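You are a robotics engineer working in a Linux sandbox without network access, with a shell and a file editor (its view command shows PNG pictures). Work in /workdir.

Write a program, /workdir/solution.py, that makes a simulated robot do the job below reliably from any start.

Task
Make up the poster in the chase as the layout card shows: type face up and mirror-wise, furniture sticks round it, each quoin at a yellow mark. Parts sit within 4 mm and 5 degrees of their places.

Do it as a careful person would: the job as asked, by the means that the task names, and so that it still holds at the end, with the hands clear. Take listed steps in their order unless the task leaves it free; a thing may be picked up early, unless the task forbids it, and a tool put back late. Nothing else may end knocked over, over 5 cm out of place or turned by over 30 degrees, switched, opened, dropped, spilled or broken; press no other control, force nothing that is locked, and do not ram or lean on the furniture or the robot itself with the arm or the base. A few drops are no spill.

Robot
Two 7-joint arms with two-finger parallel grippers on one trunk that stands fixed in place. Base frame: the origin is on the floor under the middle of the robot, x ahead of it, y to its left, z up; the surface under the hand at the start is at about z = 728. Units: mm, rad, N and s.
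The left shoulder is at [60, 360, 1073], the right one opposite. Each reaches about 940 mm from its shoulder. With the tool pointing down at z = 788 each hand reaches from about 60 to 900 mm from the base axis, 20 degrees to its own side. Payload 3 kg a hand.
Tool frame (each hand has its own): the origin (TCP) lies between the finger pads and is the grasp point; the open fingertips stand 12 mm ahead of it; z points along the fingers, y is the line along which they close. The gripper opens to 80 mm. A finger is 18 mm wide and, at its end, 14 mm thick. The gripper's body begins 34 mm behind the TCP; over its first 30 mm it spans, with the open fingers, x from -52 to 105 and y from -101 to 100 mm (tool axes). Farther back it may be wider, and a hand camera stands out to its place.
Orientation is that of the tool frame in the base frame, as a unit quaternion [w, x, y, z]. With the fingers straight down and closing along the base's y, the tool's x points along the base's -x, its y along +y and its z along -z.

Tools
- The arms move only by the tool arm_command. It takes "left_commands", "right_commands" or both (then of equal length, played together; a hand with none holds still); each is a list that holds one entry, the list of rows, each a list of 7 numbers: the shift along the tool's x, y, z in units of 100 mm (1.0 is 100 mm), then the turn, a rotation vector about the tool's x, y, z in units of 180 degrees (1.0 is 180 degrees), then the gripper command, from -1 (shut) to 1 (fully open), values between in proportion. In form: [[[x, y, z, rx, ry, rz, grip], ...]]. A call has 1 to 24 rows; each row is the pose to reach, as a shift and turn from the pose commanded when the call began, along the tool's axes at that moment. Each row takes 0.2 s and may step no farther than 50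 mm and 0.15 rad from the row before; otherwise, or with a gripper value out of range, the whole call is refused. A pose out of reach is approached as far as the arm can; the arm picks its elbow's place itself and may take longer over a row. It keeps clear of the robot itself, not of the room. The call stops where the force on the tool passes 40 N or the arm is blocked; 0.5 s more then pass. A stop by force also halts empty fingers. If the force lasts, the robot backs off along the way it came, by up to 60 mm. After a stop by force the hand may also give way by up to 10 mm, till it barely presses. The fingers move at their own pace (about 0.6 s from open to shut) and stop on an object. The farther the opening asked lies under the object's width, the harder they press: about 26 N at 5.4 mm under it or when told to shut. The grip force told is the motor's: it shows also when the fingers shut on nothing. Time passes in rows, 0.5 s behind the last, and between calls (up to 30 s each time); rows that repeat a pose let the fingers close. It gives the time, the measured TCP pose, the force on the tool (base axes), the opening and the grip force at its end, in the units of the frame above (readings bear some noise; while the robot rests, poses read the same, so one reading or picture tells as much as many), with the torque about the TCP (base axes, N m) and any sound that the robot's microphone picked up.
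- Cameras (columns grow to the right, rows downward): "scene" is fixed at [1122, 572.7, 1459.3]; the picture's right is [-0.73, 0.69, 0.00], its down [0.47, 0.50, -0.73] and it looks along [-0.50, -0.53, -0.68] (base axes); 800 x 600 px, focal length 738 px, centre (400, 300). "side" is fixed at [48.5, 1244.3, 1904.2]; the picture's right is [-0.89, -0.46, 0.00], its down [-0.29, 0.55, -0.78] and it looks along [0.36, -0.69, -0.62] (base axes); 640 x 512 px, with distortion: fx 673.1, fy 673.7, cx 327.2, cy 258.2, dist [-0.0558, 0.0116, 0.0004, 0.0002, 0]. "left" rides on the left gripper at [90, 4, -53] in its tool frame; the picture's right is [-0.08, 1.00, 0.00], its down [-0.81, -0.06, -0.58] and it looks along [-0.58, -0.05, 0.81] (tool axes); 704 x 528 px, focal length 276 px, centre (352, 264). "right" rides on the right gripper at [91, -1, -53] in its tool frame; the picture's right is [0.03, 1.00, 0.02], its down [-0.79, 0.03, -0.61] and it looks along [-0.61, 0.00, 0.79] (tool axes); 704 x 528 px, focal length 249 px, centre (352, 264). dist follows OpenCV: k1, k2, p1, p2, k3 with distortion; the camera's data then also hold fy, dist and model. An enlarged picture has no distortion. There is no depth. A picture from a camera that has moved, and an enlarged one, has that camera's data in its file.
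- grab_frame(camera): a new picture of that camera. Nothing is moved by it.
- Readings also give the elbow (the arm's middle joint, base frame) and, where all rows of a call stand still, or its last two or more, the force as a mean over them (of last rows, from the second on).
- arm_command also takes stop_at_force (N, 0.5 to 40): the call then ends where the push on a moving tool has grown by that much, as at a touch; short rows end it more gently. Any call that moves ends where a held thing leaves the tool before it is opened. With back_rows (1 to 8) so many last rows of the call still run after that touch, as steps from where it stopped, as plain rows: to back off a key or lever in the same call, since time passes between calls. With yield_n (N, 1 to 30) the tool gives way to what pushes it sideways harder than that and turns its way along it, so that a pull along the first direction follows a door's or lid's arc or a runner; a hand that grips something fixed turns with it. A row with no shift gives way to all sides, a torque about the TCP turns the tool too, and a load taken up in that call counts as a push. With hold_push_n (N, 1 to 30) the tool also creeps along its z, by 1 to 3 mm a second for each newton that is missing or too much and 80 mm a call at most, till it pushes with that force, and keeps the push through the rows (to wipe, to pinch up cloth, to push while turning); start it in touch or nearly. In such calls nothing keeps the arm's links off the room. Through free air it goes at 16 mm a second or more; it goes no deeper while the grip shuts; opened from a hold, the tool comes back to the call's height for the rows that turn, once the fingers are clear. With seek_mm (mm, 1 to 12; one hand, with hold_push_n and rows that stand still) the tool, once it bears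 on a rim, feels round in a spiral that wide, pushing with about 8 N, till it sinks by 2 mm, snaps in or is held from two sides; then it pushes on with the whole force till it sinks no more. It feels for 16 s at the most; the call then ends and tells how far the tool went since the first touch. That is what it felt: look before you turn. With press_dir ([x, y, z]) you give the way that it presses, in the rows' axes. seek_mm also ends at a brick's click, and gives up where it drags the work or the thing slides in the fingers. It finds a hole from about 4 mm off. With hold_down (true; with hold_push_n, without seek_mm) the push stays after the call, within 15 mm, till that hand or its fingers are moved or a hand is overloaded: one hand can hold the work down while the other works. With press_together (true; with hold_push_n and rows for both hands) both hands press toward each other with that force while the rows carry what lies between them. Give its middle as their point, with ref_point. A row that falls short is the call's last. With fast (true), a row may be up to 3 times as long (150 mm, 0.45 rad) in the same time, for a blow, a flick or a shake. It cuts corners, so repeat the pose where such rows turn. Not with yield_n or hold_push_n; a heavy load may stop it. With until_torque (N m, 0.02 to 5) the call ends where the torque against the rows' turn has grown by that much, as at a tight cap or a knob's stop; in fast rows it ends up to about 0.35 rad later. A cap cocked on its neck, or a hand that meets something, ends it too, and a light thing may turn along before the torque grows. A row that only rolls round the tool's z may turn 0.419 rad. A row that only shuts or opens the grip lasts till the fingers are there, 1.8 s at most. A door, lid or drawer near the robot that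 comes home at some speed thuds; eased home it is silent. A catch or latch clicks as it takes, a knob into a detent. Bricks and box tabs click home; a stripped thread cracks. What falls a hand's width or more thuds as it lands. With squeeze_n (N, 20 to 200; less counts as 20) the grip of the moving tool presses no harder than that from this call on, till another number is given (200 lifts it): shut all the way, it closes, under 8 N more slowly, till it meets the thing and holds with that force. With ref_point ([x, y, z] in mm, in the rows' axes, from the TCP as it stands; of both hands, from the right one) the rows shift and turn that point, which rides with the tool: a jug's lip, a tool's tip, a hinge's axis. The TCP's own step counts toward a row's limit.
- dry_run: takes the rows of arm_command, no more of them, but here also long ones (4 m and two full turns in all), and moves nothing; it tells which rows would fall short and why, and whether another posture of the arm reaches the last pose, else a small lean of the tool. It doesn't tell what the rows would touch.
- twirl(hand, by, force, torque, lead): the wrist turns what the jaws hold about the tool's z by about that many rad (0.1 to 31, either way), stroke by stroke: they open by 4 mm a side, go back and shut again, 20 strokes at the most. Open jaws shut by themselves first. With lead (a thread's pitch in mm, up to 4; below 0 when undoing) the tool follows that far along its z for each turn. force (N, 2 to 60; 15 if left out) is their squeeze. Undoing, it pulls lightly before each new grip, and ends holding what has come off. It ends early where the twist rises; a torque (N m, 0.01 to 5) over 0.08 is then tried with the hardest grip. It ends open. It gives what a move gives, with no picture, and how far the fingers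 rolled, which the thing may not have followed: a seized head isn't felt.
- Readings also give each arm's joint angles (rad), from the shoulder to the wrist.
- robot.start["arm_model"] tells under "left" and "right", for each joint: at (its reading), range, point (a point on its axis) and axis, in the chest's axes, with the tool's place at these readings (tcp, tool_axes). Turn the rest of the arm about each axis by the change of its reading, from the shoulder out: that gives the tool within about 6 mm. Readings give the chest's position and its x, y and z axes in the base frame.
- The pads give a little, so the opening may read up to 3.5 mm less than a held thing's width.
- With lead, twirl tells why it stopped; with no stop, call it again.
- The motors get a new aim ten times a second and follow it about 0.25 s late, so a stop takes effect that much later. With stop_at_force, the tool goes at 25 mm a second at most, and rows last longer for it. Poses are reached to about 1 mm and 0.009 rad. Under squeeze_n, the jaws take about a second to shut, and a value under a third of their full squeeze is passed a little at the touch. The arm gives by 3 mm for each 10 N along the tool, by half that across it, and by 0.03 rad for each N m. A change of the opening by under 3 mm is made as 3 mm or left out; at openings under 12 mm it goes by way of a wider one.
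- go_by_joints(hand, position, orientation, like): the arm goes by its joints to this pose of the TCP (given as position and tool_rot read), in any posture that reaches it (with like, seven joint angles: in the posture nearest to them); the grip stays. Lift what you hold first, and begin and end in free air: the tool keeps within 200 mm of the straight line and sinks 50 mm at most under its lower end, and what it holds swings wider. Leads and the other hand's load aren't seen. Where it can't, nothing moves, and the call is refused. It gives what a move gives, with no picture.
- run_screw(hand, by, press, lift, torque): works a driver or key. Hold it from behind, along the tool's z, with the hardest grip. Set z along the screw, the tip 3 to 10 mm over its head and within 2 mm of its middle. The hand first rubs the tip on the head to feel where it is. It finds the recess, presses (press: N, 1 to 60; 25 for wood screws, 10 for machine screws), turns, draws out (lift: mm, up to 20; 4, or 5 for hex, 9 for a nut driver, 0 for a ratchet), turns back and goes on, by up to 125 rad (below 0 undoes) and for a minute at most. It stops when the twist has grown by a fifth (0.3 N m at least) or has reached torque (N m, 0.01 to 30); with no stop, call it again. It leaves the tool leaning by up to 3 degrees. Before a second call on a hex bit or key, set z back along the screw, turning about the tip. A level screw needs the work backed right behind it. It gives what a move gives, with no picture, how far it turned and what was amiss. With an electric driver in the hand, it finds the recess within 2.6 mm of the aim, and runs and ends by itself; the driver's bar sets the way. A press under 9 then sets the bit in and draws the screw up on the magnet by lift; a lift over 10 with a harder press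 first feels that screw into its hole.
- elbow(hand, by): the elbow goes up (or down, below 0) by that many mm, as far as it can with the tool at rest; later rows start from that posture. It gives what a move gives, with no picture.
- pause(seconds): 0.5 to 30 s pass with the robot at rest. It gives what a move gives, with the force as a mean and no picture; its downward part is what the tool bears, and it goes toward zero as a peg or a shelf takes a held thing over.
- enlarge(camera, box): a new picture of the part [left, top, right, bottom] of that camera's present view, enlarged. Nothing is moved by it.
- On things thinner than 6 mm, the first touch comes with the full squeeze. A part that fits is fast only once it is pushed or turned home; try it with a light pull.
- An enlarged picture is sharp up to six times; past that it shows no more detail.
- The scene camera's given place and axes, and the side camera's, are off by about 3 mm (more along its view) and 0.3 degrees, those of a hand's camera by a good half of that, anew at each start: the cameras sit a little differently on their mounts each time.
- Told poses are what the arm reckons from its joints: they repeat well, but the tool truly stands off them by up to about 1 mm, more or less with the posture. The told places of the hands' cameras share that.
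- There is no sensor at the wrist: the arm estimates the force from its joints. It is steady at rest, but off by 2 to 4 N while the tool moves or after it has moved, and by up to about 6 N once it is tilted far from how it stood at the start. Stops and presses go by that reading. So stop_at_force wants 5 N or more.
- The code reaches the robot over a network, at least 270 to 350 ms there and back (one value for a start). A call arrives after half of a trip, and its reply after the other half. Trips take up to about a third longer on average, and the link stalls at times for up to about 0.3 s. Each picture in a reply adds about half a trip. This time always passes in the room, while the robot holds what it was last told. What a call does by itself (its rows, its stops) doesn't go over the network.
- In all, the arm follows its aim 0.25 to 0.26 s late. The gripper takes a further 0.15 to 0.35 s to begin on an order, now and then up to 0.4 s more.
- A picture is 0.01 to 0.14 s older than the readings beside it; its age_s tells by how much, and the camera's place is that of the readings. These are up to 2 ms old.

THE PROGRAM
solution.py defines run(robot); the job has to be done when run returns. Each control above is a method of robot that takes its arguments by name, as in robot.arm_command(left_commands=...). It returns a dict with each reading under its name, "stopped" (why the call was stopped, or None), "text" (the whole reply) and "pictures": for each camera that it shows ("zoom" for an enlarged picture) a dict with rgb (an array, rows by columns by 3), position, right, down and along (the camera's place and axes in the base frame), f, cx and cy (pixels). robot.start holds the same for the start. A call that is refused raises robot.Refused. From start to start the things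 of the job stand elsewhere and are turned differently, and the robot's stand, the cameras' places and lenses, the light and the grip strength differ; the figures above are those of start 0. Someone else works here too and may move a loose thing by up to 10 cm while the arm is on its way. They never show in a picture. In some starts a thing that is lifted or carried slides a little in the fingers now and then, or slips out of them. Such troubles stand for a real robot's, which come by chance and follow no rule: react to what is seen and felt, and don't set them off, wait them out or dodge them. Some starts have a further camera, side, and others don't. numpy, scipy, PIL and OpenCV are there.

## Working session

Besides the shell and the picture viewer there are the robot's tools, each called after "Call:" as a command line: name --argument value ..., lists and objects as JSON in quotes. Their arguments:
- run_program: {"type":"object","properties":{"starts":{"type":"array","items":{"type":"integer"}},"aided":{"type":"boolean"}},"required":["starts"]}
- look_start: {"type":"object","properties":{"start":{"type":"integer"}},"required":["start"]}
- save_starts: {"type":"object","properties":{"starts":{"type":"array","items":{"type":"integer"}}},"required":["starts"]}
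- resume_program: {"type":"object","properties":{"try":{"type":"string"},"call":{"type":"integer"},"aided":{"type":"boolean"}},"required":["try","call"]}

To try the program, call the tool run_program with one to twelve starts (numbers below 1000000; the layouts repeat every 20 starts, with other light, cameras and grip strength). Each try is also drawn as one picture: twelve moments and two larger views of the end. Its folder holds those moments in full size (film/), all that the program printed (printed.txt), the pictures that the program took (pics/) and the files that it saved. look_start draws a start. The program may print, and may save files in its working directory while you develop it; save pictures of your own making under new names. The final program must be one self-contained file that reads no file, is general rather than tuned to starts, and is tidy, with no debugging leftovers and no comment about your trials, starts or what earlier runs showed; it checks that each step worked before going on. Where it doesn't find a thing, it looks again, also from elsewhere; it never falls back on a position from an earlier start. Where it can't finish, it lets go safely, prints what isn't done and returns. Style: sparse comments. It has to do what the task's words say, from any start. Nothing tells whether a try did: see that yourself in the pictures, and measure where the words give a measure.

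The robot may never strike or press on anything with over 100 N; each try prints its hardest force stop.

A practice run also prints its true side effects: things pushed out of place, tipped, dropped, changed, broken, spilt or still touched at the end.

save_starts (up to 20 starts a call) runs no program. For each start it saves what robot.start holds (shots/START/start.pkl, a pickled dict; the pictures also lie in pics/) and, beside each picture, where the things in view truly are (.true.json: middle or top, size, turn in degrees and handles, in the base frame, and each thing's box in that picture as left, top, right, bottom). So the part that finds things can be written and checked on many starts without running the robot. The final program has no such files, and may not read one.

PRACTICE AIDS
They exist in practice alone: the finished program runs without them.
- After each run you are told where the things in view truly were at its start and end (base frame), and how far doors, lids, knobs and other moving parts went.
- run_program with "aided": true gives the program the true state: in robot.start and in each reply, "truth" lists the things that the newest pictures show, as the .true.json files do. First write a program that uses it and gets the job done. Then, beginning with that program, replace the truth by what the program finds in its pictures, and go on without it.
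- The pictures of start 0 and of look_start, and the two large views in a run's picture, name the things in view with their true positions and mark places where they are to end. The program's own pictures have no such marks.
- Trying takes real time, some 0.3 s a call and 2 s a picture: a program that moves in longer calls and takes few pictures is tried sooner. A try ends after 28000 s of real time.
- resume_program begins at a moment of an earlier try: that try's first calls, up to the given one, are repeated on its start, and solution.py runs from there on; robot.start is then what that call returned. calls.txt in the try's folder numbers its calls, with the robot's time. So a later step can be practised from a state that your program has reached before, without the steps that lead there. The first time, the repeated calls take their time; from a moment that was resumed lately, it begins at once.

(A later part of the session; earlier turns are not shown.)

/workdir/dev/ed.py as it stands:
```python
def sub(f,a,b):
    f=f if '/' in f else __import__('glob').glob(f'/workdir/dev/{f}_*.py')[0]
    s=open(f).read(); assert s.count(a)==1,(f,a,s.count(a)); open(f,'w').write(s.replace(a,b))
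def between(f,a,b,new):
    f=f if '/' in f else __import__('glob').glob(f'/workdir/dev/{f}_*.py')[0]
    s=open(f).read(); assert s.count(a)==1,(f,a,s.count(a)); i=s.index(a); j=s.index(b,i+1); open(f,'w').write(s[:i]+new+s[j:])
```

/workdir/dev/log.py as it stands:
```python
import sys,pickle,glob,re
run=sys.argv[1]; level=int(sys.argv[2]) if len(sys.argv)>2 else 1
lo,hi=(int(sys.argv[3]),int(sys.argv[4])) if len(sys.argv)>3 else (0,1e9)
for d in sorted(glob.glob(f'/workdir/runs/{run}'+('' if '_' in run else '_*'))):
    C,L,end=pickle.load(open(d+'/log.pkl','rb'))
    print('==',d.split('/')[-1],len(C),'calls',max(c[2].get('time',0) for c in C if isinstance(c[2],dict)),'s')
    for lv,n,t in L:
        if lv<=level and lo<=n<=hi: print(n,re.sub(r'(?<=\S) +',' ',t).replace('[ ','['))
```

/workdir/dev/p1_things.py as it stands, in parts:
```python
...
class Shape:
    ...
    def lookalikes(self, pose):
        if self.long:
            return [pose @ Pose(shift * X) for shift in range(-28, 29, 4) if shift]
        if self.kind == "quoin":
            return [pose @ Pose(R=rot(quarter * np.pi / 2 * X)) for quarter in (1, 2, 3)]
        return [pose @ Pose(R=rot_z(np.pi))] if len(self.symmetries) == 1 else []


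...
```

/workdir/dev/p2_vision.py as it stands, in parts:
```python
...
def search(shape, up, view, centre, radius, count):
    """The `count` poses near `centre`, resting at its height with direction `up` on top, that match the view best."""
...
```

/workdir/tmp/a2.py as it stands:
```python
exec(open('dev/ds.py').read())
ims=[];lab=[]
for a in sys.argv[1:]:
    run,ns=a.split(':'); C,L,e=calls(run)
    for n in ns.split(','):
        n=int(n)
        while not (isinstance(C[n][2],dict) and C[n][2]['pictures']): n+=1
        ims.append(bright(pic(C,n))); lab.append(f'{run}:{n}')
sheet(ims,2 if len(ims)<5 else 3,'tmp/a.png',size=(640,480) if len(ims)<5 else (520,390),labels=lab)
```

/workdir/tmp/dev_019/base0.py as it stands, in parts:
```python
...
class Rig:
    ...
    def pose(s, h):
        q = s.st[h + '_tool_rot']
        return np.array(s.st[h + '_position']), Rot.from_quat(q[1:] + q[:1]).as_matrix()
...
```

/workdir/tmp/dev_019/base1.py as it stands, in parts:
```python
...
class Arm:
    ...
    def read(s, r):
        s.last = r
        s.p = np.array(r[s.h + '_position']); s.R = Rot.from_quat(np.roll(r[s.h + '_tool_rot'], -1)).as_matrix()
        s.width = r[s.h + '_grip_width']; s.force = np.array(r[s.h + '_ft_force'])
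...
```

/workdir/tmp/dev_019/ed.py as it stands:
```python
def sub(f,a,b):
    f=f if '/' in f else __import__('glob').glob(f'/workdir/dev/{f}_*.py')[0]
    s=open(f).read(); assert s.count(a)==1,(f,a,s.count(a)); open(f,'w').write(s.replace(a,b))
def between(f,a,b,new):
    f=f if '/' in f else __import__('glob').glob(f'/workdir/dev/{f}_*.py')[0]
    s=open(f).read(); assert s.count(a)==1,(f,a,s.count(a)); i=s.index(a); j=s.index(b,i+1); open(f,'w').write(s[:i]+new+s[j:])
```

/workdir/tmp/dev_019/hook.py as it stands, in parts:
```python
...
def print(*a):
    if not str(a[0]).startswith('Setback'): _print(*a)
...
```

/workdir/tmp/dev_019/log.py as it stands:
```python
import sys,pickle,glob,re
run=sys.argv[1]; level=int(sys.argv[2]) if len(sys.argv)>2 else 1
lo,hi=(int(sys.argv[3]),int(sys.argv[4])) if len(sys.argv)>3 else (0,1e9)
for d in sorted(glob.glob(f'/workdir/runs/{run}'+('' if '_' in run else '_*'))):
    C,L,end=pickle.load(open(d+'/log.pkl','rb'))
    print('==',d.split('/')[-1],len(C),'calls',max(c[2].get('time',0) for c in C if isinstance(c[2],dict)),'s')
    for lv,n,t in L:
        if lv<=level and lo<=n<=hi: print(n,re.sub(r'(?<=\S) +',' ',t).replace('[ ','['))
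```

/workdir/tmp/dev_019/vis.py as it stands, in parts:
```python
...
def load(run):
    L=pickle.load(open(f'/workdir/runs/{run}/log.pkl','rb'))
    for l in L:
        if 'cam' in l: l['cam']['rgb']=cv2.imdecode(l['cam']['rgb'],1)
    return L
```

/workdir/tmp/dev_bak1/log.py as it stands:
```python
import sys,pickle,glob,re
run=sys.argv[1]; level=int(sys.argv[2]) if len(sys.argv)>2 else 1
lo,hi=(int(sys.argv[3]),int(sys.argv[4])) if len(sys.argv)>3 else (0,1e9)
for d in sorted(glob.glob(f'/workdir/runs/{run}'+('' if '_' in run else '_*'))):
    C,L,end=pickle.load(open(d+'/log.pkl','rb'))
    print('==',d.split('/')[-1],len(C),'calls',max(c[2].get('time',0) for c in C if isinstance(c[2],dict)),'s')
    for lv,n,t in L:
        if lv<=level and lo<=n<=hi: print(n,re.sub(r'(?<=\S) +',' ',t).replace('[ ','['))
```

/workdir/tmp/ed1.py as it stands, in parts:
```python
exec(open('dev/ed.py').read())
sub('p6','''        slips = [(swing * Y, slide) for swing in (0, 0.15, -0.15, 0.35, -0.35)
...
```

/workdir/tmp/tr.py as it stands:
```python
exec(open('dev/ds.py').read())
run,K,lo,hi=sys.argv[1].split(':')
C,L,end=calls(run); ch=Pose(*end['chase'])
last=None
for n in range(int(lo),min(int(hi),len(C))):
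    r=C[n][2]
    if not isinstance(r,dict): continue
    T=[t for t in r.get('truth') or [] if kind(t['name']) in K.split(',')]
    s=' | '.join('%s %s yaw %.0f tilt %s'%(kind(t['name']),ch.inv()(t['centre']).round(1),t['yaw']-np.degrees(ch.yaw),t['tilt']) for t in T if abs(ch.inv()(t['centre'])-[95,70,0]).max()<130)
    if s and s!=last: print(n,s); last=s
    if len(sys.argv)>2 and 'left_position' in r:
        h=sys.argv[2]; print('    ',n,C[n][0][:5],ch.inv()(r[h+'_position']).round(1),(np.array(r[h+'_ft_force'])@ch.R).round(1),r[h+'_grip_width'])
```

View /workdir/tmp/b.png

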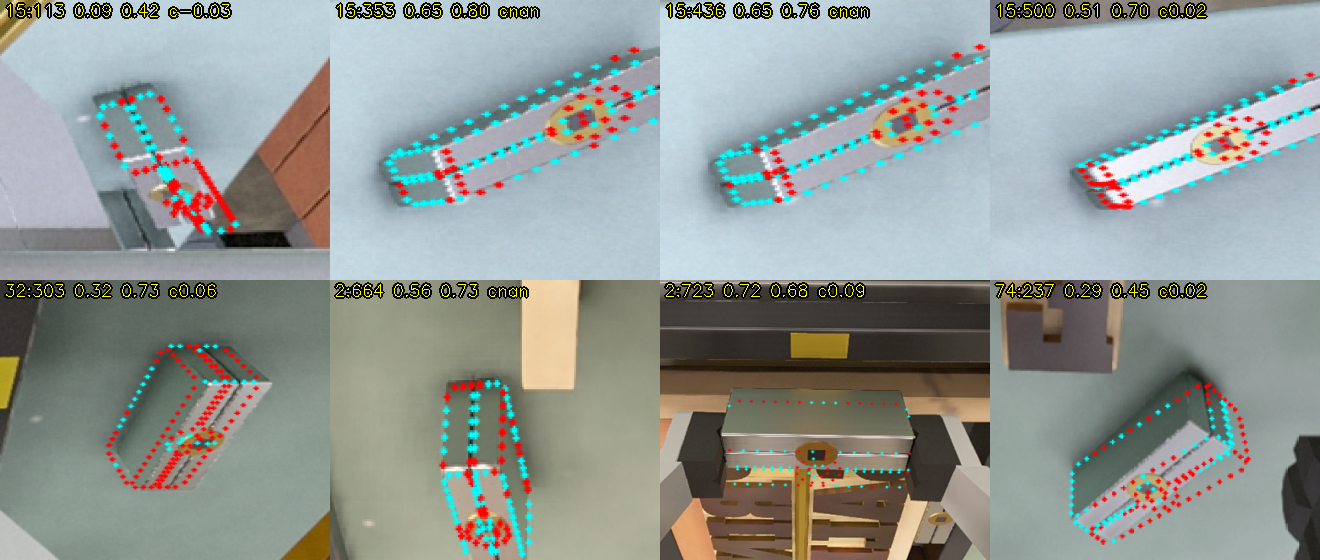

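```bash
cd /workdir && python3 - <<'E'
exec(open('dev/ed.py').read())
sub('p1','        if self.kind == "quoin":\n','        if self.kind == "quoin" and pose.R[2, 2] < 0.7:\n')
E
cat > tmp/s1.py <<'E'
import pickle,glob,re,sys,collections,numpy as np
np.set_printoptions(precision=1,suppress=True,linewidth=200)
D=collections.defaultdict(list)
for d in sorted(sum((glob.glob('runs/'+g+'_*') for g in sys.argv[1:]),[])):
    C,L,e=pickle.load(open(d+'/log.pkl','rb')); h=None
    for lv,n,s in L:
        if 'height' in s and 'entry' in s: h=float(s.split()[-1])
        if ' short ' in s and 'slide' not in s: g=np.array(re.search(r'\[(.*?)\]',s)[1].split(),float)
        m=re.match(r'\s+set (.*?) \[(.*?)\] (\S+)',s)
        if m: D[m[1]].append([h,*map(float,m[2].split()[:2]),float(m[3])*70,g[2]])
for k,v in D.items():
    v=np.array(v); P=lambda a:np.percentile(a,[0,5,50,95,100])
    print('%-12s'%k,len(v),'h',P(v[:,0])[[0,2,4]],'dx',P(v[:,1]),'dy',P(v[:,2]),'end',P(v[:,3])[2:],'tcp',P(v[:,4])[[0,2,4]])
E
python3 tmp/s1.py '01[5-9]' '02?'
```

```text
left stick   44 h [ 4.8  9.9 10.9] dx [0.  0.  0.4 2.  3.1] dy [-2.2 -1.9 -0.2  0.7  1.3] end [0.2 1.  2. ] tcp [-11.2  11.2  15.7]
head stick   43 h [ 5.1 10.  12.5] dx [-0.   0.1  1.   1.5  2.1] dy [-1.6 -1.  -0.3  0.1  0.1] end [0.2 0.6 0.8] tcp [-11.2  11.2  15.7]
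sort T       43 h [0.5 1.8 4.2] dx [-0.3 -0.2  0.2  1.   1.2] dy [-1.1 -0.8 -0.4 -0.1  0.1] end [0.1 0.5 1. ] tcp [16.1 16.4 16.4]
sort N       43 h [0.3 1.4 3.4] dx [-0.2  0.   0.6  0.9  1.4] dy [-0.8 -0.5 -0.2 -0.   0. ] end [0.1 0.4 0.5] tcp [16.1 16.4 17.6]
sort I       42 h [ 0.3  1.7 10.3] dx [-0.3 -0.1  0.4  1.1  3.4] dy [-1.1 -0.7 -0.3 -0.   0.5] end [0.1 1.3 5.3] tcp [14.8 16.4 17.6]
sort R       43 h [ 0.3  1.7 10.2] dx [0.1 0.3 0.8 1.6 1.7] dy [-0.9 -0.6 -0.3 -0.   0.2] end [0.2 1.  1.5] tcp [14.8 16.4 16.4]
sort P       43 h [ 0.3  1.9 10.3] dx [0.6 0.7 1.  1.5 1.6] dy [-1.1 -0.9 -0.3 -0.   0.1] end [0.1 0.8 0.8] tcp [14.8 16.4 16.4]
rule         41 h [ 6.   9.  15.2] dx [0.2 0.4 0.8 1.1 1.2] dy [-1.2 -0.9 -0.3 -0.1  0.1] end [0.1 0.5 0.6] tcp [16.1 16.4 16.4]
sort star    42 h [1.3 2.3 3.5] dx [-0.1 -0.   0.4  0.9  1.7] dy [-1.7 -1.6 -1.2 -0.7 -0.5] end [0.3 1.  1.1] tcp [16.4 16.4 16.4]
sort E       43 h [4.8 8.7 9.6] dx [0.1 0.1 0.6 1.5 1.8] dy [-1.8 -1.4 -0.9 -0.5 -0.3] end [0.2 1.1 2.8] tcp [16.4 16.4 16.4]
sort L       43 h [ 5.4  9.  16.6] dx [0.1 0.1 0.6 1.3 1.6] dy [-1.7 -1.5 -1.1 -0.5 -0.2] end [0.4 1.1 1.5] tcp [16.1 16.4 16.4]
sort A       43 h [ 5.8  8.8 10. ] dx [0.4 0.5 0.9 1.6 1.8] dy [-2.  -1.5 -1.  -0.6 -0.4] end [0.3 1.2 1.5] tcp [16.4 16.4 16.4]
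sort S       42 h [ 5.   8.8 10. ] dx [0.7 0.8 1.4 2.5 3.9] dy [-1.4 -1.2 -0.8 -0.4 -0.2] end [0.4 1.4 2.2] tcp [16.4 16.4 17.6]
foot stick   39 h [12.7 17.3 18.2] dx [-0.2  0.   0.9  1.4  1.7] dy [-2.1 -1.2 -0.8 -0.4 -0.3] end [0.2 0.4 0.9] tcp [-11.2  11.2  11.2]
right stick  40 h [ 8.9 10.9 17.6] dx [0.9 1.1 1.4 2.2 2.3] dy [-1.6 -1.5 -0.8  0.4  1.1] end [0.2 0.5 0.6] tcp [-11.2  11.2  11.2]
foot quoin   38 h [ 8.6 11.1 17.2] dx [-1.7 -1.4 -0.3  0.6  0.7] dy [-1.5 -1.4 -0.8  0.2  0.4] end [0.3 1.1 1.3] tcp [11.3 11.3 11.3]
right quoin  37 h [ 7.4 11.1 16.7] dx [-0.3  0.1  1.1  1.5  1.6] dy [-0.8 -0.6  0.   0.7  1.2] end [0.3 1.1 1.5] tcp [11.1 11.3 15.8]
```

```bash
cd /workdir && python3 tmp/tr.py 021_start78:narrow,wide,star,S,L:355:362 right | cut -c1-330; python3 dev/log.py 021_start78 2 0 362 | grep -i "calib\| set " | cut -c1-150;  python3 dev/log.py 021_start78 2 353 363 | cut -c1-150; python3 tmp/a2.py 021_start78:354,362
```

```text
355 wide [ 91.5 131.5   7.6] yaw -0 tilt 0 | wide [11.6 70.5  7.7] yaw 90 tilt 0 | star [34.  51.4 11.7] yaw -0 tilt 0 | L [86.2 51.7 11.6] yaw -0 tilt 0 | S [146.5  51.2  11.6] yaw -0 tilt 0 | narrow [92.5 21.  41.7] yaw -0 tilt 1
     355 arm_c [92.7 20.7 53.4] [ 0.3 -0.6 -0.8] 12.2
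356 wide [ 91.5 131.5   7.6] yaw -0 tilt 0 | wide [11.6 70.5  7.7] yaw 90 tilt 0 | star [34.  51.4 11.7] yaw -0 tilt 0 | L [86.2 51.7 11.6] yaw -0 tilt 0 | S [146.5  51.2  11.6] yaw -0 tilt 0 | narrow [92.5 21.  35.7] yaw -0 tilt 1
     356 arm_c [92.9 21.  47.3] [-0.  -1.4 -0.2] 12.2
357 wide [ 91.5 131.5   7.6] yaw -0 tilt 0 | wide [11.6 70.5  7.7] yaw 90 tilt 0 | star [34.  51.4 11.7] yaw -0 tilt 0 | L [86.2 51.7 11.6] yaw -0 tilt 0 | S [146.5  51.2  11.6] yaw -0 tilt 0 | narrow [91.5 21.1 24.7] yaw -0 tilt 0
     357 arm_c [92.1 21.3 36.4] [ 1.3 -0.3 -0.3] 12.2
358 wide [ 91.5 131.5   7.6] yaw -0 tilt 0 | wide [11.6 70.5  7.7] yaw 90 tilt 0 | star [34.1 52.4 11.7] yaw -0 tilt 0 | L [86.2 51.7 11.6] yaw -0 tilt 0 | S [146.5  52.2  11.6] yaw -0 tilt 0 | narrow [91.8 24.1 24.7] yaw -0 tilt 0
     358 arm_c [91.7 24.  36.5] [ 0.6 -0.9 -1.2] 12.2
359 wide [ 91.5 131.5   7.6] yaw -0 tilt 0 | wide [11.6 70.5  7.7] yaw 90 tilt 0 | star [34.  51.4 11.7] yaw -0 tilt 0 | L [86.2 51.7 11.6] yaw -0 tilt 0 | S [146.5  52.2  11.6] yaw -0 tilt 0 | narrow [92.5  9.9  6.7] yaw -0 tilt 90
     359 arm_c [92.2 23.9 36.4] [ 0.7 -0.1 -0.4] 17.3
     360 arm_c [92.4 23.9 56.5] [ 1.  -1.1  0.2] 17.3
     361 arm_c [92.6 24.4 91.1] [ 0.4 -1.  -0.1] 79.9
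32 calibrated right 733.90 1.95 [514.89 219.83 733.85] [0.58 0.4 1.54] [-0.6 -2.34 -2.71] 0.88 3
43 calibrated left 733.70 -0.26 [514.92 219.97 733.56] [-1.57 2.62 -0.5 ] [-3.46 0.85 -2.59] 0.83 3
61    set left stick [0.11 -1.31 0.48] 0.003
79    set head stick [0.87 0.04 0.56] 0.001
99    set sort T [0.02 -0.61 -0.04] 0.004
118    set sort N [0.77 -0.19 -0.02] 0.005
138    set sort I [0.69 -0.01 0.04] 0.000
192    set sort R [0.35 -0.27 0.27] 0.005
210    set sort P [0.61 -0.23 0.37] 0.002
229    set rule [1.13 -0.24 0.64] 0.001
248    set sort star [0.13 -1.22 0.09] 0.004
266    set sort E [0.61 -1.04 0.12] 0.001
284    set sort L [0.98 -1.66 -0.07] 0.009
302    set sort A [0.5 -1.23 0.06] 0.003
320    set sort S [1.33 -1.41 -0.03] 0.004
362    set foot stick None None
== 021_start78 738 calls 1745.2 s
354    hold 0.94 54 [0.42 0.04 0.45] [0.06 -0.12 0.16]
354    chase [-0.12 -0.38 -0.15] 0.87
354    entry [1. -3. 0.] gap 2.1 height 17.0
362    chase [-0.2 -0.04 -0. ] 0.93
362    refresh narrow [0.62 0.63] 0.56 None
362    set foot stick None None
362 SETBACK the foot stick is not seen in its place
362 CHORE hunt ['narrow'] 1
```

View /workdir/tmp/a.png

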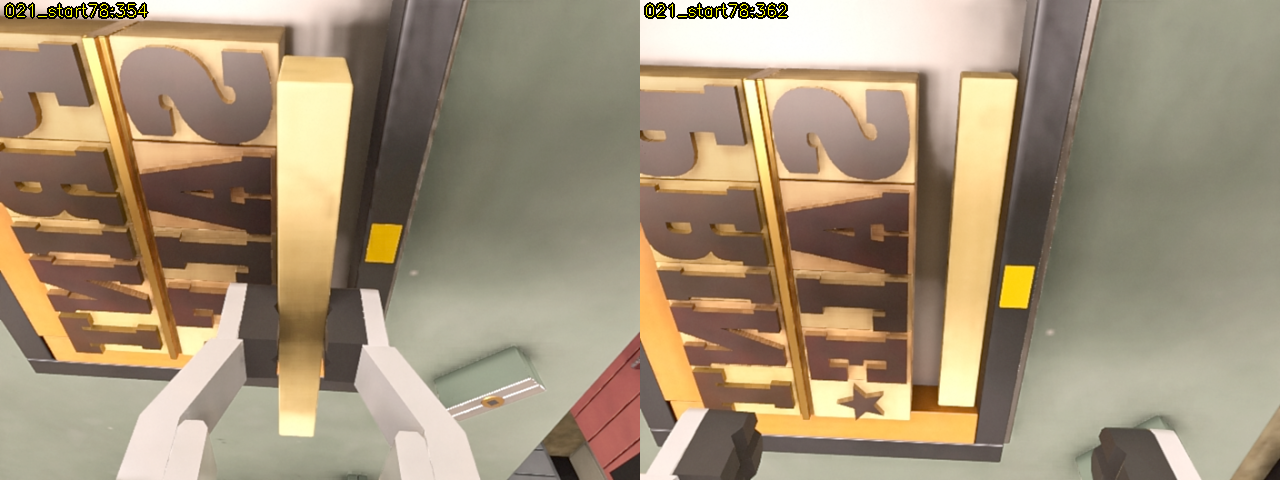

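```bash
cd /workdir && awk '/== 021_start67/{s=1} /== 021_start68/{s=0} /== 021_start78/{s=1} !s' tmp/l21.txt | cut -c1-140
```

```text
== 021_start62 382 calls 835.6 s
343    refresh quoin [0.1 0.11] 0.07 None
343 SETBACK the quoin has moved
344 CHORE hunt ['quoin'] 1
351    found 1 ('0.88', array([472.34, -50.28, 9.03]), array([0., 0., 1.]))
357 CHORE fill ['right quoin'] 2
== 021_start63 400 calls 903.6 s
43 CHORE hunt ['narrow'] 1
60    found 0 ('0.89', array([747. , -375.57, 8. ]), array([0., -0., 1.]))
62    refresh narrow [0. 0.] -0.04 None
77 CHORE hunt ['narrow'] 1
83    found 1 ('0.98', array([747.55, -375.18, 8.37]), array([-0., 0., -1.]))
378 CHORE hunt ['P'] 1
385    found 1 None
385 CHORE hunt ['P'] 2
391    found 1 ('0.86', array([597.79, -118.15, 17.4 ]), array([0., 0., 1.]))
== 021_start64 376 calls 822.7 s
358    caught 0 [0.52 0.63 4.66]
== 021_start65 367 calls 806.8 s
== 021_start68 507 calls 1173.9 s
181    hold 0.72 54 [0.3 -0.92 -0.4 ] [4.36 -0.45 0.04]
190    refresh rule [0.43 0.4 ] 0.60 None
190 SETBACK the rule is not seen in its place
190 CHORE hunt ['rule'] 1
196    found 1 ('0.86', array([592.94, 46.77, 8.84]), array([0., 1., 0.]))
202 CHORE fill ['rule'] 2
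206    slide rule [-17.86 2.26 0. ] press 3.2 short 0.3 [0. -0. 0.]
210    refresh rule [0.34 0.4 ] 0.63 None
210 CHORE hunt ['rule'] 1
216    found 1 ('0.72', array([577.29, 48.3 , 8.84]), array([0., -1., 0.]))
222 CHORE fill ['rule'] 3
236    handover [-1.4 -0.94 -0.67]
243 CHORE lay_aside ['left'] 1
243    aside rule [0. 0. 1.] [620. -160. 736.83]
253 CHORE fill ['rule'] 4
393    play right the held thing left the tool; the commanded [-0.12 -0.46 -0.32] [-0. 0. 0.]
394 CHORE hunt ['narrow'] 1
400    found 1 ('0.89', array([733.22, -235.88, 9.05]), array([0., 0., -1.]))
406 CHORE fill ['right stick'] 2
423 CHORE nudge ['foot stick', 'narrow'] 1
427    slide narrow [2.68 -0.34 0. ] press 0 short -0.2 [-0.09 -0.69 0. ]
455 CHORE nudge ['right stick', 'narrow'] 1
458    slide narrow [0.37 2.97 -0.01] press 0 short 0.3 [0.35 -0.04 0. ]
468 CHORE nudge ['right stick', 'narrow'] 2
471    slide narrow [0.37 2.98 -0. ] press 0 short -0.2 [0.35 -0.04 0. ]
== 021_start71 414 calls 890.9 s
222    hold 0.91 54 [-0.48 0.13 2.54] [-0.04 -0.04 0.1 ]
315    play right the held thing left the tool; the commanded [11.68 -38.05 -0.15] [-0. -0.01 -0.49]
316 CHORE hunt ['narrow'] 1
322    found 1 ('0.87', array([566.2 , -151.93, 8.1 ]), array([-0., -0., -1.]))
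328 CHORE fill ['right stick'] 2
336    play right the held thing left the tool; the commanded [0.77 -0.75 -0.25] [0. 0. -0.01]
337 CHORE hunt ['narrow'] 1
344    found 1 ('0.94', array([567.17, -151.11, 8.72]), array([-0., 0., -1.]))
350 CHORE fill ['right stick'] 3
== 021_start73 389 calls 886.1 s
138    refresh R [0.06 0.06] 0.06 None
138 SETBACK the R has moved
139 CHORE hunt ['R'] 1
145    found 1 ('0.90', array([522.5 , -268.41, 12.6 ]), array([0., -0., 1.]))
151 CHORE fill ['sort R'] 2
== 021_start74 503 calls 1104.2 s
144    hold 0.91 54 [0.19 -0.21 2.83] [0.01 -1.38 -0.25]
161    play left the held thing left the tool; the commanded [59.01 358.91 1.5 ] [0.03 -0.02 -1.38]
162 CHORE hunt ['P'] 1
169    found 1 ('0.97', array([794.98, 289.71, 12.2 ]), array([0., -0., 1.]))
175 CHORE fill ['sort P'] 2
243    play left the held thing left the tool; the commanded [-38.2 217.94 0.42] [0. -0. 1.71]
244 CHORE hunt ['E'] 1
250    found 1 ('0.99', array([622.19, 223.8 , 12.37]), array([0., -0., 1.]))
256 CHORE fill ['sort E'] 2
356 CHORE lay_aside ['left'] 1
356    aside narrow [0. 0. 1.] [760. 120. 739.3]
365 CHORE fill ['right stick'] 2
373    play left the held thing left the tool; the commanded [78.74 230.45 0.22] [-0. -0. -0.35]
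374 CHORE hunt ['narrow'] 1
380    found 1 ('0.77', array([753.66, 130.55, 7.35]), array([-0., -1., 0.]))
386 CHORE fill ['right stick'] 3
399    handover [1.11 1.64 1.44]
407 CHORE lay_aside ['right'] 1
407    aside narrow [0. 0. 1.] [720. 140. 739.3]
416 CHORE fill ['right stick'] 4
464    play left the held thing left the tool; the commanded [0.09 208.11 5.95] [0.09 0.04 0.94]
465 CHORE hunt ['quoin'] 1
471    found 1 ('0.87', array([663.58, 103.59, 8.4 ]), array([0., 0., 1.]))
477 CHORE fill ['right quoin'] 2
== 021_start76 388 calls 841.6 s
42    play left the force on the tool passed its limit at 40 [0.01 -0.1 14.24] [-0. 0. -0.]
63    refresh wide [0. 0.] -0.04 None
63 SETBACK the wide has moved
64 CHORE hunt ['wide'] 1
70    found 1 ('1.04', array([639.37, -297.9 , 8.33]), array([-0., 0., -1.]))
76 CHORE fill ['head stick'] 2
== 021_start77 451 calls 1069.0 s
193    refresh rule [0.39 0.46] 0.47 None
193 SETBACK the rule is not seen in its place
193 CHORE hunt ['rule'] 1
199    found 1 ('0.83', array([601.69, 19.21, 9.75]), array([0., 1., 0.]))
205 CHORE fill ['rule'] 2
209    slide rule [-17.9 -1.9 0. ] press 3.2 short -0.8 [0. -0. 0.]
213    refresh rule [0.52 0.61] 0.57 None
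213 CHORE hunt ['rule'] 1
219    found 1 ('0.72', array([586.33, 17.31, 9.32]), array([0., 1., 0.]))
225 CHORE fill ['rule'] 3
238    handover [-0.35 0.24 -0.89]
245 CHORE lay_aside ['right'] 1
245    aside rule [0. 0. 1.] [560. -200. 734.17]
254 CHORE fill ['rule'] 4
```

```bash
cd /workdir && wc -l dev/p*.py && cat dev/p0_geometry.py dev/p1_things.py
```

```text
  122 dev/p0_geometry.py
  186 dev/p1_things.py
  270 dev/p2_vision.py
  167 dev/p3_arm.py
  219 dev/p4_bench.py
  241 dev/p5_plan.py
  501 dev/p6_job.py
 1706 total
"""Makes up the PRINT SALE forme in the chase. Units: mm, rad, N."""
import collections
import functools
import itertools

import cv2
import numpy as np
from scipy.spatial.transform import Rotation

X, Y, Z = np.eye(3)


# ---------------------------------------------------------------- geometry

def rot(vector):
    return cv2.Rodrigues(np.array(vector, float))[0]


def rot_z(angle):
    return rot([0, 0, angle])


def turn_between(a, b):
    axis = np.cross(a, b)
    return unit(axis) * np.arctan2(norm(axis), a @ b)


def with_on_top(up):
    return rot(turn_between(up, Z) if up[2] > -0.999 else np.pi * X)


def rotvec(matrix):
    return Rotation.from_matrix(matrix).as_rotvec()


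def norm(v):
    return np.linalg.norm(v, axis=-1)


def unit(v):
    return v / (norm(v)[..., None] + 1e-12)


def wrap(angle):
    return (angle + np.pi) % (2 * np.pi) - np.pi


class Pose:
    def __init__(self, p=(0, 0, 0), R=np.eye(3)):
        self.p, self.R = np.array(p, float), np.array(R, float)

    def __matmul__(self, other):
        return Pose(self(other.p), self.R @ other.R)

    def __call__(self, points):
        return np.asarray(points, float) @ self.R.T + self.p

    def inv(self):
        return Pose(-self.R.T @ self.p, self.R.T)

    def moved(self, shift=(0, 0, 0), turn=(0, 0, 0)):
        return Pose(self.p + shift, rot(turn) @ self.R)

    @property
    def yaw(self):
        return np.arctan2(self.R[1, 0] - self.R[0, 1], self.R[0, 0] + self.R[1, 1])


class Box:
    SIGNS = np.array(list(itertools.product((-1, 1), repeat=3)))

    def __init__(self, pose, half):
        self.pose, self.half = pose, np.array(half, float)

    @staticmethod
    def between(a, b):
        return Box(Pose(np.add(a, b) / 2), np.abs(np.subtract(b, a)) / 2)

    def at(self, pose):
        return Box(pose @ self.pose, self.half)

    def grown(self, by):
        return Box(self.pose, self.half + by)

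    def corners(self):
        return self.pose(self.SIGNS * self.half)

    def hides(self, points, eye):
        start = (points - self.pose.p) @ self.pose.R
        way = (eye - points) @ self.pose.R + 1e-9
        a, b = (0.2 - self.half - start) / way, (self.half - 0.2 - start) / way
        enter, leave = np.minimum(a, b).max(1), np.maximum(a, b).min(1)
        return (enter < leave) & (leave > 0) & (enter < 1)


def separations(boxes, others):
    """For each pair of boxes and each axis that may part them: the axis, their distance and the least that parts."""
    a, b = np.broadcast_arrays(np.array([box.pose.R.T for box in boxes])[:, None],
                               np.array([box.pose.R.T for box in others]))
    crossed = np.cross(a[:, :, :, None], b[:, :, None]).reshape(*a.shape[:2], 9, 3)
    axes = np.concatenate([a, b, np.where(norm(crossed)[..., None] > 0.01, unit(crossed), Z)], 2)
    between = np.array([box.pose.p for box in boxes])[:, None] - [box.pose.p for box in others]
    least = (np.abs(axes @ a.swapaxes(2, 3)) @ np.array([box.half for box in boxes])[:, None, :, None]
             + np.abs(axes @ b.swapaxes(2, 3)) @ np.array([box.half for box in others])[..., None])
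    return axes, (axes @ between[..., None])[..., 0], least[..., 0]


def clearance(boxes, others, shifts=np.zeros(3)):
    """The least gap to the others after each of the shifts; below zero where they overlap."""
    axes, apart, least = separations(boxes, others)
    return (np.abs(apart + np.inner(shifts, axes)) - least).max(-1).min((-1, -2))


def standoff(boxes, others, way=Z):
    """Where the boxes, coming in against `way`, first meet the others; below zero if they get to their place."""
    axes, apart, least = separations(boxes, others)
    rate = axes @ way + 1e-9
    a, b = (least - apart) / rate, (-least - apart) / rate
    first, last = np.maximum(a, b).min(-1), np.minimum(a, b).max(-1)
    return first[first > last].max(initial=-1e3)


# ---------------------------------------------------------------- the things

class Shape:
    """A solid as points on its edges, each with its tangent and the normals of its two faces."""

    def __init__(self, kind, size, blocks, outlines=(), screens=(), symmetries=(), bevel=0):
        self.kind, self.size = kind, np.array(size, float)
        self.box, self.long = Box(Pose(), self.size / 2), size[0] > 5 * size[1]
        self.blocks, self.screens = list(blocks), list(blocks) + list(screens)
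        self.symmetries = [np.eye(3)] + [rot(np.pi * axis) for axis in symmetries]
        lines = []
        for block, i, s, t in itertools.product(blocks, range(3), (-1, 1), (-1, 1)):
            along, n1, n2 = np.roll(np.eye(3), -i, 0) * [[1], [s], [t]]
            a, b = block.pose(block.half * [n1 + n2 - along, n1 + n2 + along])
            lines.append((a, b, n1, n2))
        for pose, polygon in outlines:
            corners, up = pose(np.c_[polygon, np.zeros(len(polygon))]), pose.R[:, 2]
            lines += [(a, b, up, up + bevel * np.cross(unit(a - b), up))
                      for a, b in zip(corners, np.roll(corners, 1, 0))]
        rows, spacing = [], 1 if self.long else 2.5
        for a, b, n1, n2 in lines:
            count = int(min(norm(b - a) / spacing, 2 * np.sqrt(norm(b - a))))
            rows += [(a + (b - a) * (k + 0.75) / (count + 0.5), unit(b - a), n1, n2) for k in range(count)]
        rows = np.array(rows)
        self.points, self.tangents, self.normals = rows[:, 0], rows[:, 1], rows[:, 2:]
        ends = self.long & (np.abs(self.tangents[:, 1]) > 0.9)
        self.weights = 1 + ends * 12 / size[1]
        self.crease_weights = np.where(ends, self.weights, 0.15 if bevel else 0.5)

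    def uprightness(self, up):
        """1 with the right side on top, 0 on a side, -1 face down."""
        return max((turn @ up)[2] for turn in self.symmetries)

    def twins(self, pose):
        return [pose @ Pose(R=turn) for turn in self.symmetries]

    def lookalikes(self, pose):
        if self.long:
            return [pose @ Pose(shift * X) for shift in range(-28, 29, 4) if shift]
        if self.kind == "quoin" and pose.R[2, 2] < 0.7:
            return [pose @ Pose(R=rot(quarter * np.pi / 2 * X)) for quarter in (1, 2, 3)]
        return [pose @ Pose(R=rot_z(np.pi))] if len(self.symmetries) == 1 else []


TYPE_HIGH, BODY, MEASURE, FURNITURE_HIGH = 23.3, 42.0, 139.0, 16.0

# Width of each sort and the outline of its face, seen from above; ";" starts a counter.
GLYPHS = {
    "T": (29, "-7.2,-19.5 -7.2,-11.5 -5,-11 -5,11.2 -7.1,11.2 -7.2,7.6 -13,7.6 -13,19.5 13,19.5 13,7.6 "
              "7.2,7.6 7.1,11.2 5,11.2 5,-11 7.2,-11.5 7.2,-19.5"),
    "N": (33, "-13.3,-19.5 -13.3,11 -15,11.5 -15,19.5 -4.1,19.5 -4.1,11.5 -5.6,11.1 -5.6,0 3.1,19.5 15,19.5 "
              "15,11.5 13.4,11 13.4,-11.1 15,-11.6 15,-19.5 4.1,-19.5 4.1,-11.5 5.6,-11.2 5.6,2 -4,-19.5"),
    "I": (16, "6.5,-19.5 -6.5,-19.5 -6.5,-11.6 -4.9,-11.1 -4.9,11.1 -6.5,11.6 -6.5,19.5 6.5,19.5 6.5,11.6 "
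              "4.9,11.1 4.9,-11.1 6.5,-11.6"),
    "R": (31, "-14,-19.5 -14,-11.7 -12.5,-11.3 -11.8,-4 -9,-1.3 -11.5,1.4 -12.6,4.8 -12.6,11.4 -11,16 "
              "-8.7,18.1 -4.5,19.5 14,19.5 14,11.5 12.3,11.1 12.3,-11.1 14,-11.6 14,-19.5 -0.6,-19.5 "
              "-0.6,-11.7 1.7,-11.3 1.7,-3.3 -0.7,-3.3 -2.2,-5.1 -2.4,-19.5; "
              "1.5,3.2 1.5,11.3 -0.9,11.3 -2.2,9.8 -2.2,4.6 -1.2,3.3"),
    "P": (30, "-2.9,-19.5 -2.9,-11.5 0.7,-11.2 0.7,-4.4 -7.8,-3.5 -11.6,-0.8 -13.5,4.2 -13.5,10.3 -11.9,15.8 "
              "-9.7,18 -6.1,19.5 13.5,19.5 13.5,11.6 11.5,11 11.5,-11 13.4,-11.6 13.4,-19.5; "
              "-1.6,3.2 0.8,3.3 0.8,11.3 -1.4,11.3 -2.6,10 -2.6,4.7"),
    "star": (24, "6.5,-9.5 0,-5.1 -6.5,-9.5 -4.4,-1.9 -10.4,2.8 -2.8,3.1 0,10.5 2.8,3.1 10.4,2.8 4.4,-1.9"),
    "E": (27, "-12,-19.5 -12,-3.4 -4.2,-3.4 -4,-11.2 0.4,-11.2 0.4,-2.9 -2.7,-2.2 -2.7,3.1 0.4,3.8 0.4,11.2 "
              "-4,11.2 -4.2,4.4 -12,4.4 -12,19.5 12,19.5 12,11.6 10.3,11.2 10.3,-11.2 12,-11.6 12,-19.5"),
    "L": (26, "11.5,-19.5 -11.5,-19.5 -11.5,-6.7 -4.3,-6.7 -4.2,-11.2 -0.3,-11.2 -0.3,11.1 -3.7,11.7 "
              "-3.7,19.5 11.5,19.5 11.5,11.6 9.8,11.1 9.8,-11.1 11.5,-11.6"),
    "A": (33, "15,-19.5 1.8,-19.5 1.8,-11.4 4,-10.9 3.4,-7.3 -1.7,-7.3 -2.2,-10.9 -0.1,-11.4 -0.1,-19.5 "
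              "-15,-19.5 -15,-11.4 -13.5,-11 -6.7,19.5 6.9,19.5 13.5,-11 15,-11.4; -0.6,-1.6 2.6,-1.6 1,8.1"),
    "S": (29, "-2.5,-19.5 -7.6,-18.1 -10.9,-15.2 -12.9,-10.3 -12.9,-4.2 -10.8,0.8 -6.9,3.9 -0.3,6.8 0.9,8.5 "
              "0.2,10.4 -3.2,10.4 -4.1,8.2 -11.5,8.2 -11.5,16.6 -4.9,19.3 1.4,19.6 5.4,19.1 9.3,17.2 11.9,14 "
              "12.9,10.9 12.8,4.5 10.3,-0.7 7.8,-2.8 0.3,-6.3 -0.8,-8 0.2,-10 3.2,-9.8 4.1,-7.3 12.8,-7.3 "
              "12.8,-16.8 6,-19.3"),
}


def rectangle(x, y, width, height):
    return np.array([[-1, -1], [1, -1], [1, 1], [-1, 1]]) * [width / 2, height / 2] + [x, y]


def glyph(name):
    return [np.array([pair.split(",") for pair in loop.split()], float) for loop in GLYPHS[name][1].split(";")]


def type_shape(kind, width, depth, relief, polygons, symmetries, bevel=0):
    top = TYPE_HIGH / 2
    body = Box.between([-width / 2, -depth / 2, -top], [width / 2, depth / 2, top - relief])
    face = Box.between([*polygons[0].min(0), top - relief - 0.2], [*polygons[0].max(0), top])
    outlines = [(Pose(top * Z), polygon) for polygon in polygons]
    return Shape(kind, [width, depth, TYPE_HIGH], [body], outlines, [face], symmetries, bevel)


def stick_shape(kind, width):
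    size = np.array([MEASURE, width, FURNITURE_HIGH])
    return Shape(kind, size, [Box(Pose(), size / 2)], symmetries=[Z, X, Y])


def quoin_shape():
    """Two steel halves with a seam all round; only the brass nut tells the top from the bottom."""
    size, turn = np.array([52, 16, 16.3]), np.arange(12) * np.pi / 6
    seam = [(Pose(size / 2 * Z), rectangle(x, 0, 20, 1.2)) for x in (-16, 16)]
    for quarter, length in ((1, 16), (2, 52), (3, 16)):
        face = rot(quarter * np.pi / 2 * Y)
        seam.append((Pose(size / 2 * face[:, 2], face), rectangle(0, 0, length, 1.2)))
    nut = [(Pose((size / 2 + 0.5) * Z), polygon)
           for polygon in (6.1 * np.c_[np.cos(turn), np.sin(turn)], rectangle(0, 0, 5, 5))]
    return Shape("quoin", size, [Box(Pose(), size / 2)], seam + nut, symmetries=[Z])


NUT_AND_STEEL = np.c_[np.vstack([[(4.4, 0), (0, 4.4), (-4.4, 0), (0, -4.4)], rectangle(0, 0, 22, 8)]), np.full(8, 8.6)]
SHAPES = {shape.kind: shape for shape in [
    stick_shape("wide", 21), stick_shape("narrow", 13), quoin_shape(),
    type_shape("rule", MEASURE, 6, 3, [rectangle(0, 0, MEASURE, 3)], [Z], 2),
    *(type_shape(name, GLYPHS[name][0], BODY, 2.4, glyph(name), [Z] * (name == "I")) for name in GLYPHS)]}
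STOCK = [*SHAPES, "wide", "narrow", "quoin"]

# Chase frame: origin on the bed in the inner corner at foot left, x to the right, y to the head.
INNER_X, INNER_Y, WALL, WALL_HIGH, BED_HIGH, BED_RIM = 191.7, 142.1, 14.0, 16.0, 6.0, 8.0
MIDDLE = np.array([INNER_X / 2, INNER_Y / 2, 0])
MARKS = np.array([[91.7, -WALL / 2, WALL_HIGH + 0.3], [INNER_X + WALL / 2, INNER_Y / 2, WALL_HIGH + 0.3]])


def chase_shape():
    walls = [Box.between([-WALL, -WALL, 0], [0, INNER_Y + WALL, WALL_HIGH]),
             Box.between([INNER_X, -WALL, 0], [INNER_X + WALL, INNER_Y + WALL, WALL_HIGH]),
             Box.between([0, -WALL, 0], [INNER_X, 0, WALL_HIGH]),
             Box.between([0, INNER_Y, 0], [INNER_X, INNER_Y + WALL, WALL_HIGH])]
    marks = [(Pose(MARKS[0]), rectangle(0, 0, 18, 10)), (Pose(MARKS[1]), rectangle(0, 0, 10, 18))]
    return Shape("chase", [INNER_X, INNER_Y, WALL_HIGH], walls, marks)


CHASE = chase_shape()
BED = Box.between([-WALL - BED_RIM, -WALL - BED_RIM, -BED_HIGH],
                  [INNER_X + WALL + BED_RIM, INNER_Y + WALL + BED_RIM, 0])

# Card frame: origin on the table under the middle of its front edge. It leans back and shows the chase enlarged.
CARD_FACE, CARD_SCALE = Pose([0, 0, 6], rot(np.pi / 3 * X)), 1.5
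DRAWING = CARD_FACE @ Pose([-142.8, 28.9, 0])
CARD_MARKS = DRAWING(CARD_SCALE * MARKS * [1, 1, 0])


def card_shape():
    drawn = [rectangle(INNER_X / 2, INNER_Y / 2, INNER_X + rim, INNER_Y + rim) for rim in (0, 2 * WALL)]
    drawn += [rectangle(*MARKS[0, :2], 18, 10), rectangle(*MARKS[1, :2], 10, 18),
              rectangle(MARKS[0, 0], 8.5, 52, 16)]
    outlines = [(CARD_FACE, rectangle(0, 150, 420, 300))] + [(DRAWING, CARD_SCALE * p) for p in drawn]
    board = Box.between([-211, -7, -120], [211, 302, 0]).at(CARD_FACE)
    return Shape("card", [425, 305, 264], [], outlines, [board])


CARD = card_shape()

GAP, WIDE, NARROW, RULE, QUOIN = 0.3, *(SHAPES[kind].size[1] for kind in ("wide", "narrow", "rule", "quoin"))


class Slot:
    """A part's place in the chase frame, and where it comes to lie when pushed up to the head and the left."""

    def __init__(self, name, kind, packed, play, pushes, upright=False):
        self.name, self.shape, self.pushes = name, SHAPES[kind], pushes
        self.packed = Pose([*packed, self.shape.size[2] / 2], rot_z(np.pi / 2 * upright))
        self.place = self.packed.moved([*play, 0])


def sort_slot(kind, line, before):
    x = WIDE + sum(GLYPHS[name][0] for name in before) + GLYPHS[kind][0] / 2
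    y = INNER_Y - WIDE - BODY / 2 - line * (BODY + RULE)
    return Slot("sort " + kind, kind, (x, y), (GAP * (len(before) + 2), -GAP * (2 + 2 * line)), [-X, Y])


def forme(lines):
    """The slots in the order of work: head and left sticks, the type, the other sticks, the quoins."""
    middle, foot = WIDE + MEASURE / 2, INNER_Y - WIDE - 2 * BODY - RULE - NARROW
    side = WIDE + MEASURE + NARROW
    upper, lower = ([sort_slot(kind, n, line[:k]) for k, kind in enumerate(line)] for n, line in enumerate(lines))
    return [Slot("left stick", "wide", (WIDE / 2, INNER_Y / 2), (GAP, 0), [-X], True),
            Slot("head stick", "wide", (middle, INNER_Y - WIDE / 2), (4 * GAP, -GAP), [-X, Y]),
            *upper,
            Slot("rule", "rule", (middle, INNER_Y - WIDE - BODY - RULE / 2), (4 * GAP, -3 * GAP), [-X, Y]),
            *lower,
            Slot("foot stick", "narrow", (middle + 4 * GAP, foot + NARROW / 2), (0, -5 * GAP), [Y]),
            Slot("right stick", "narrow", (side - NARROW / 2, INNER_Y / 2), (7 * GAP, 0), [-X], True),
            Slot("foot quoin", "quoin", (MARKS[0, 0], foot / 2), (0, GAP + (QUOIN - foot) / 2), []),
            Slot("right quoin", "quoin", ((side + INNER_X) / 2, MARKS[1, 1]),
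                 ((INNER_X - side - QUOIN) / 2 - GAP, 0), [], True)]
```

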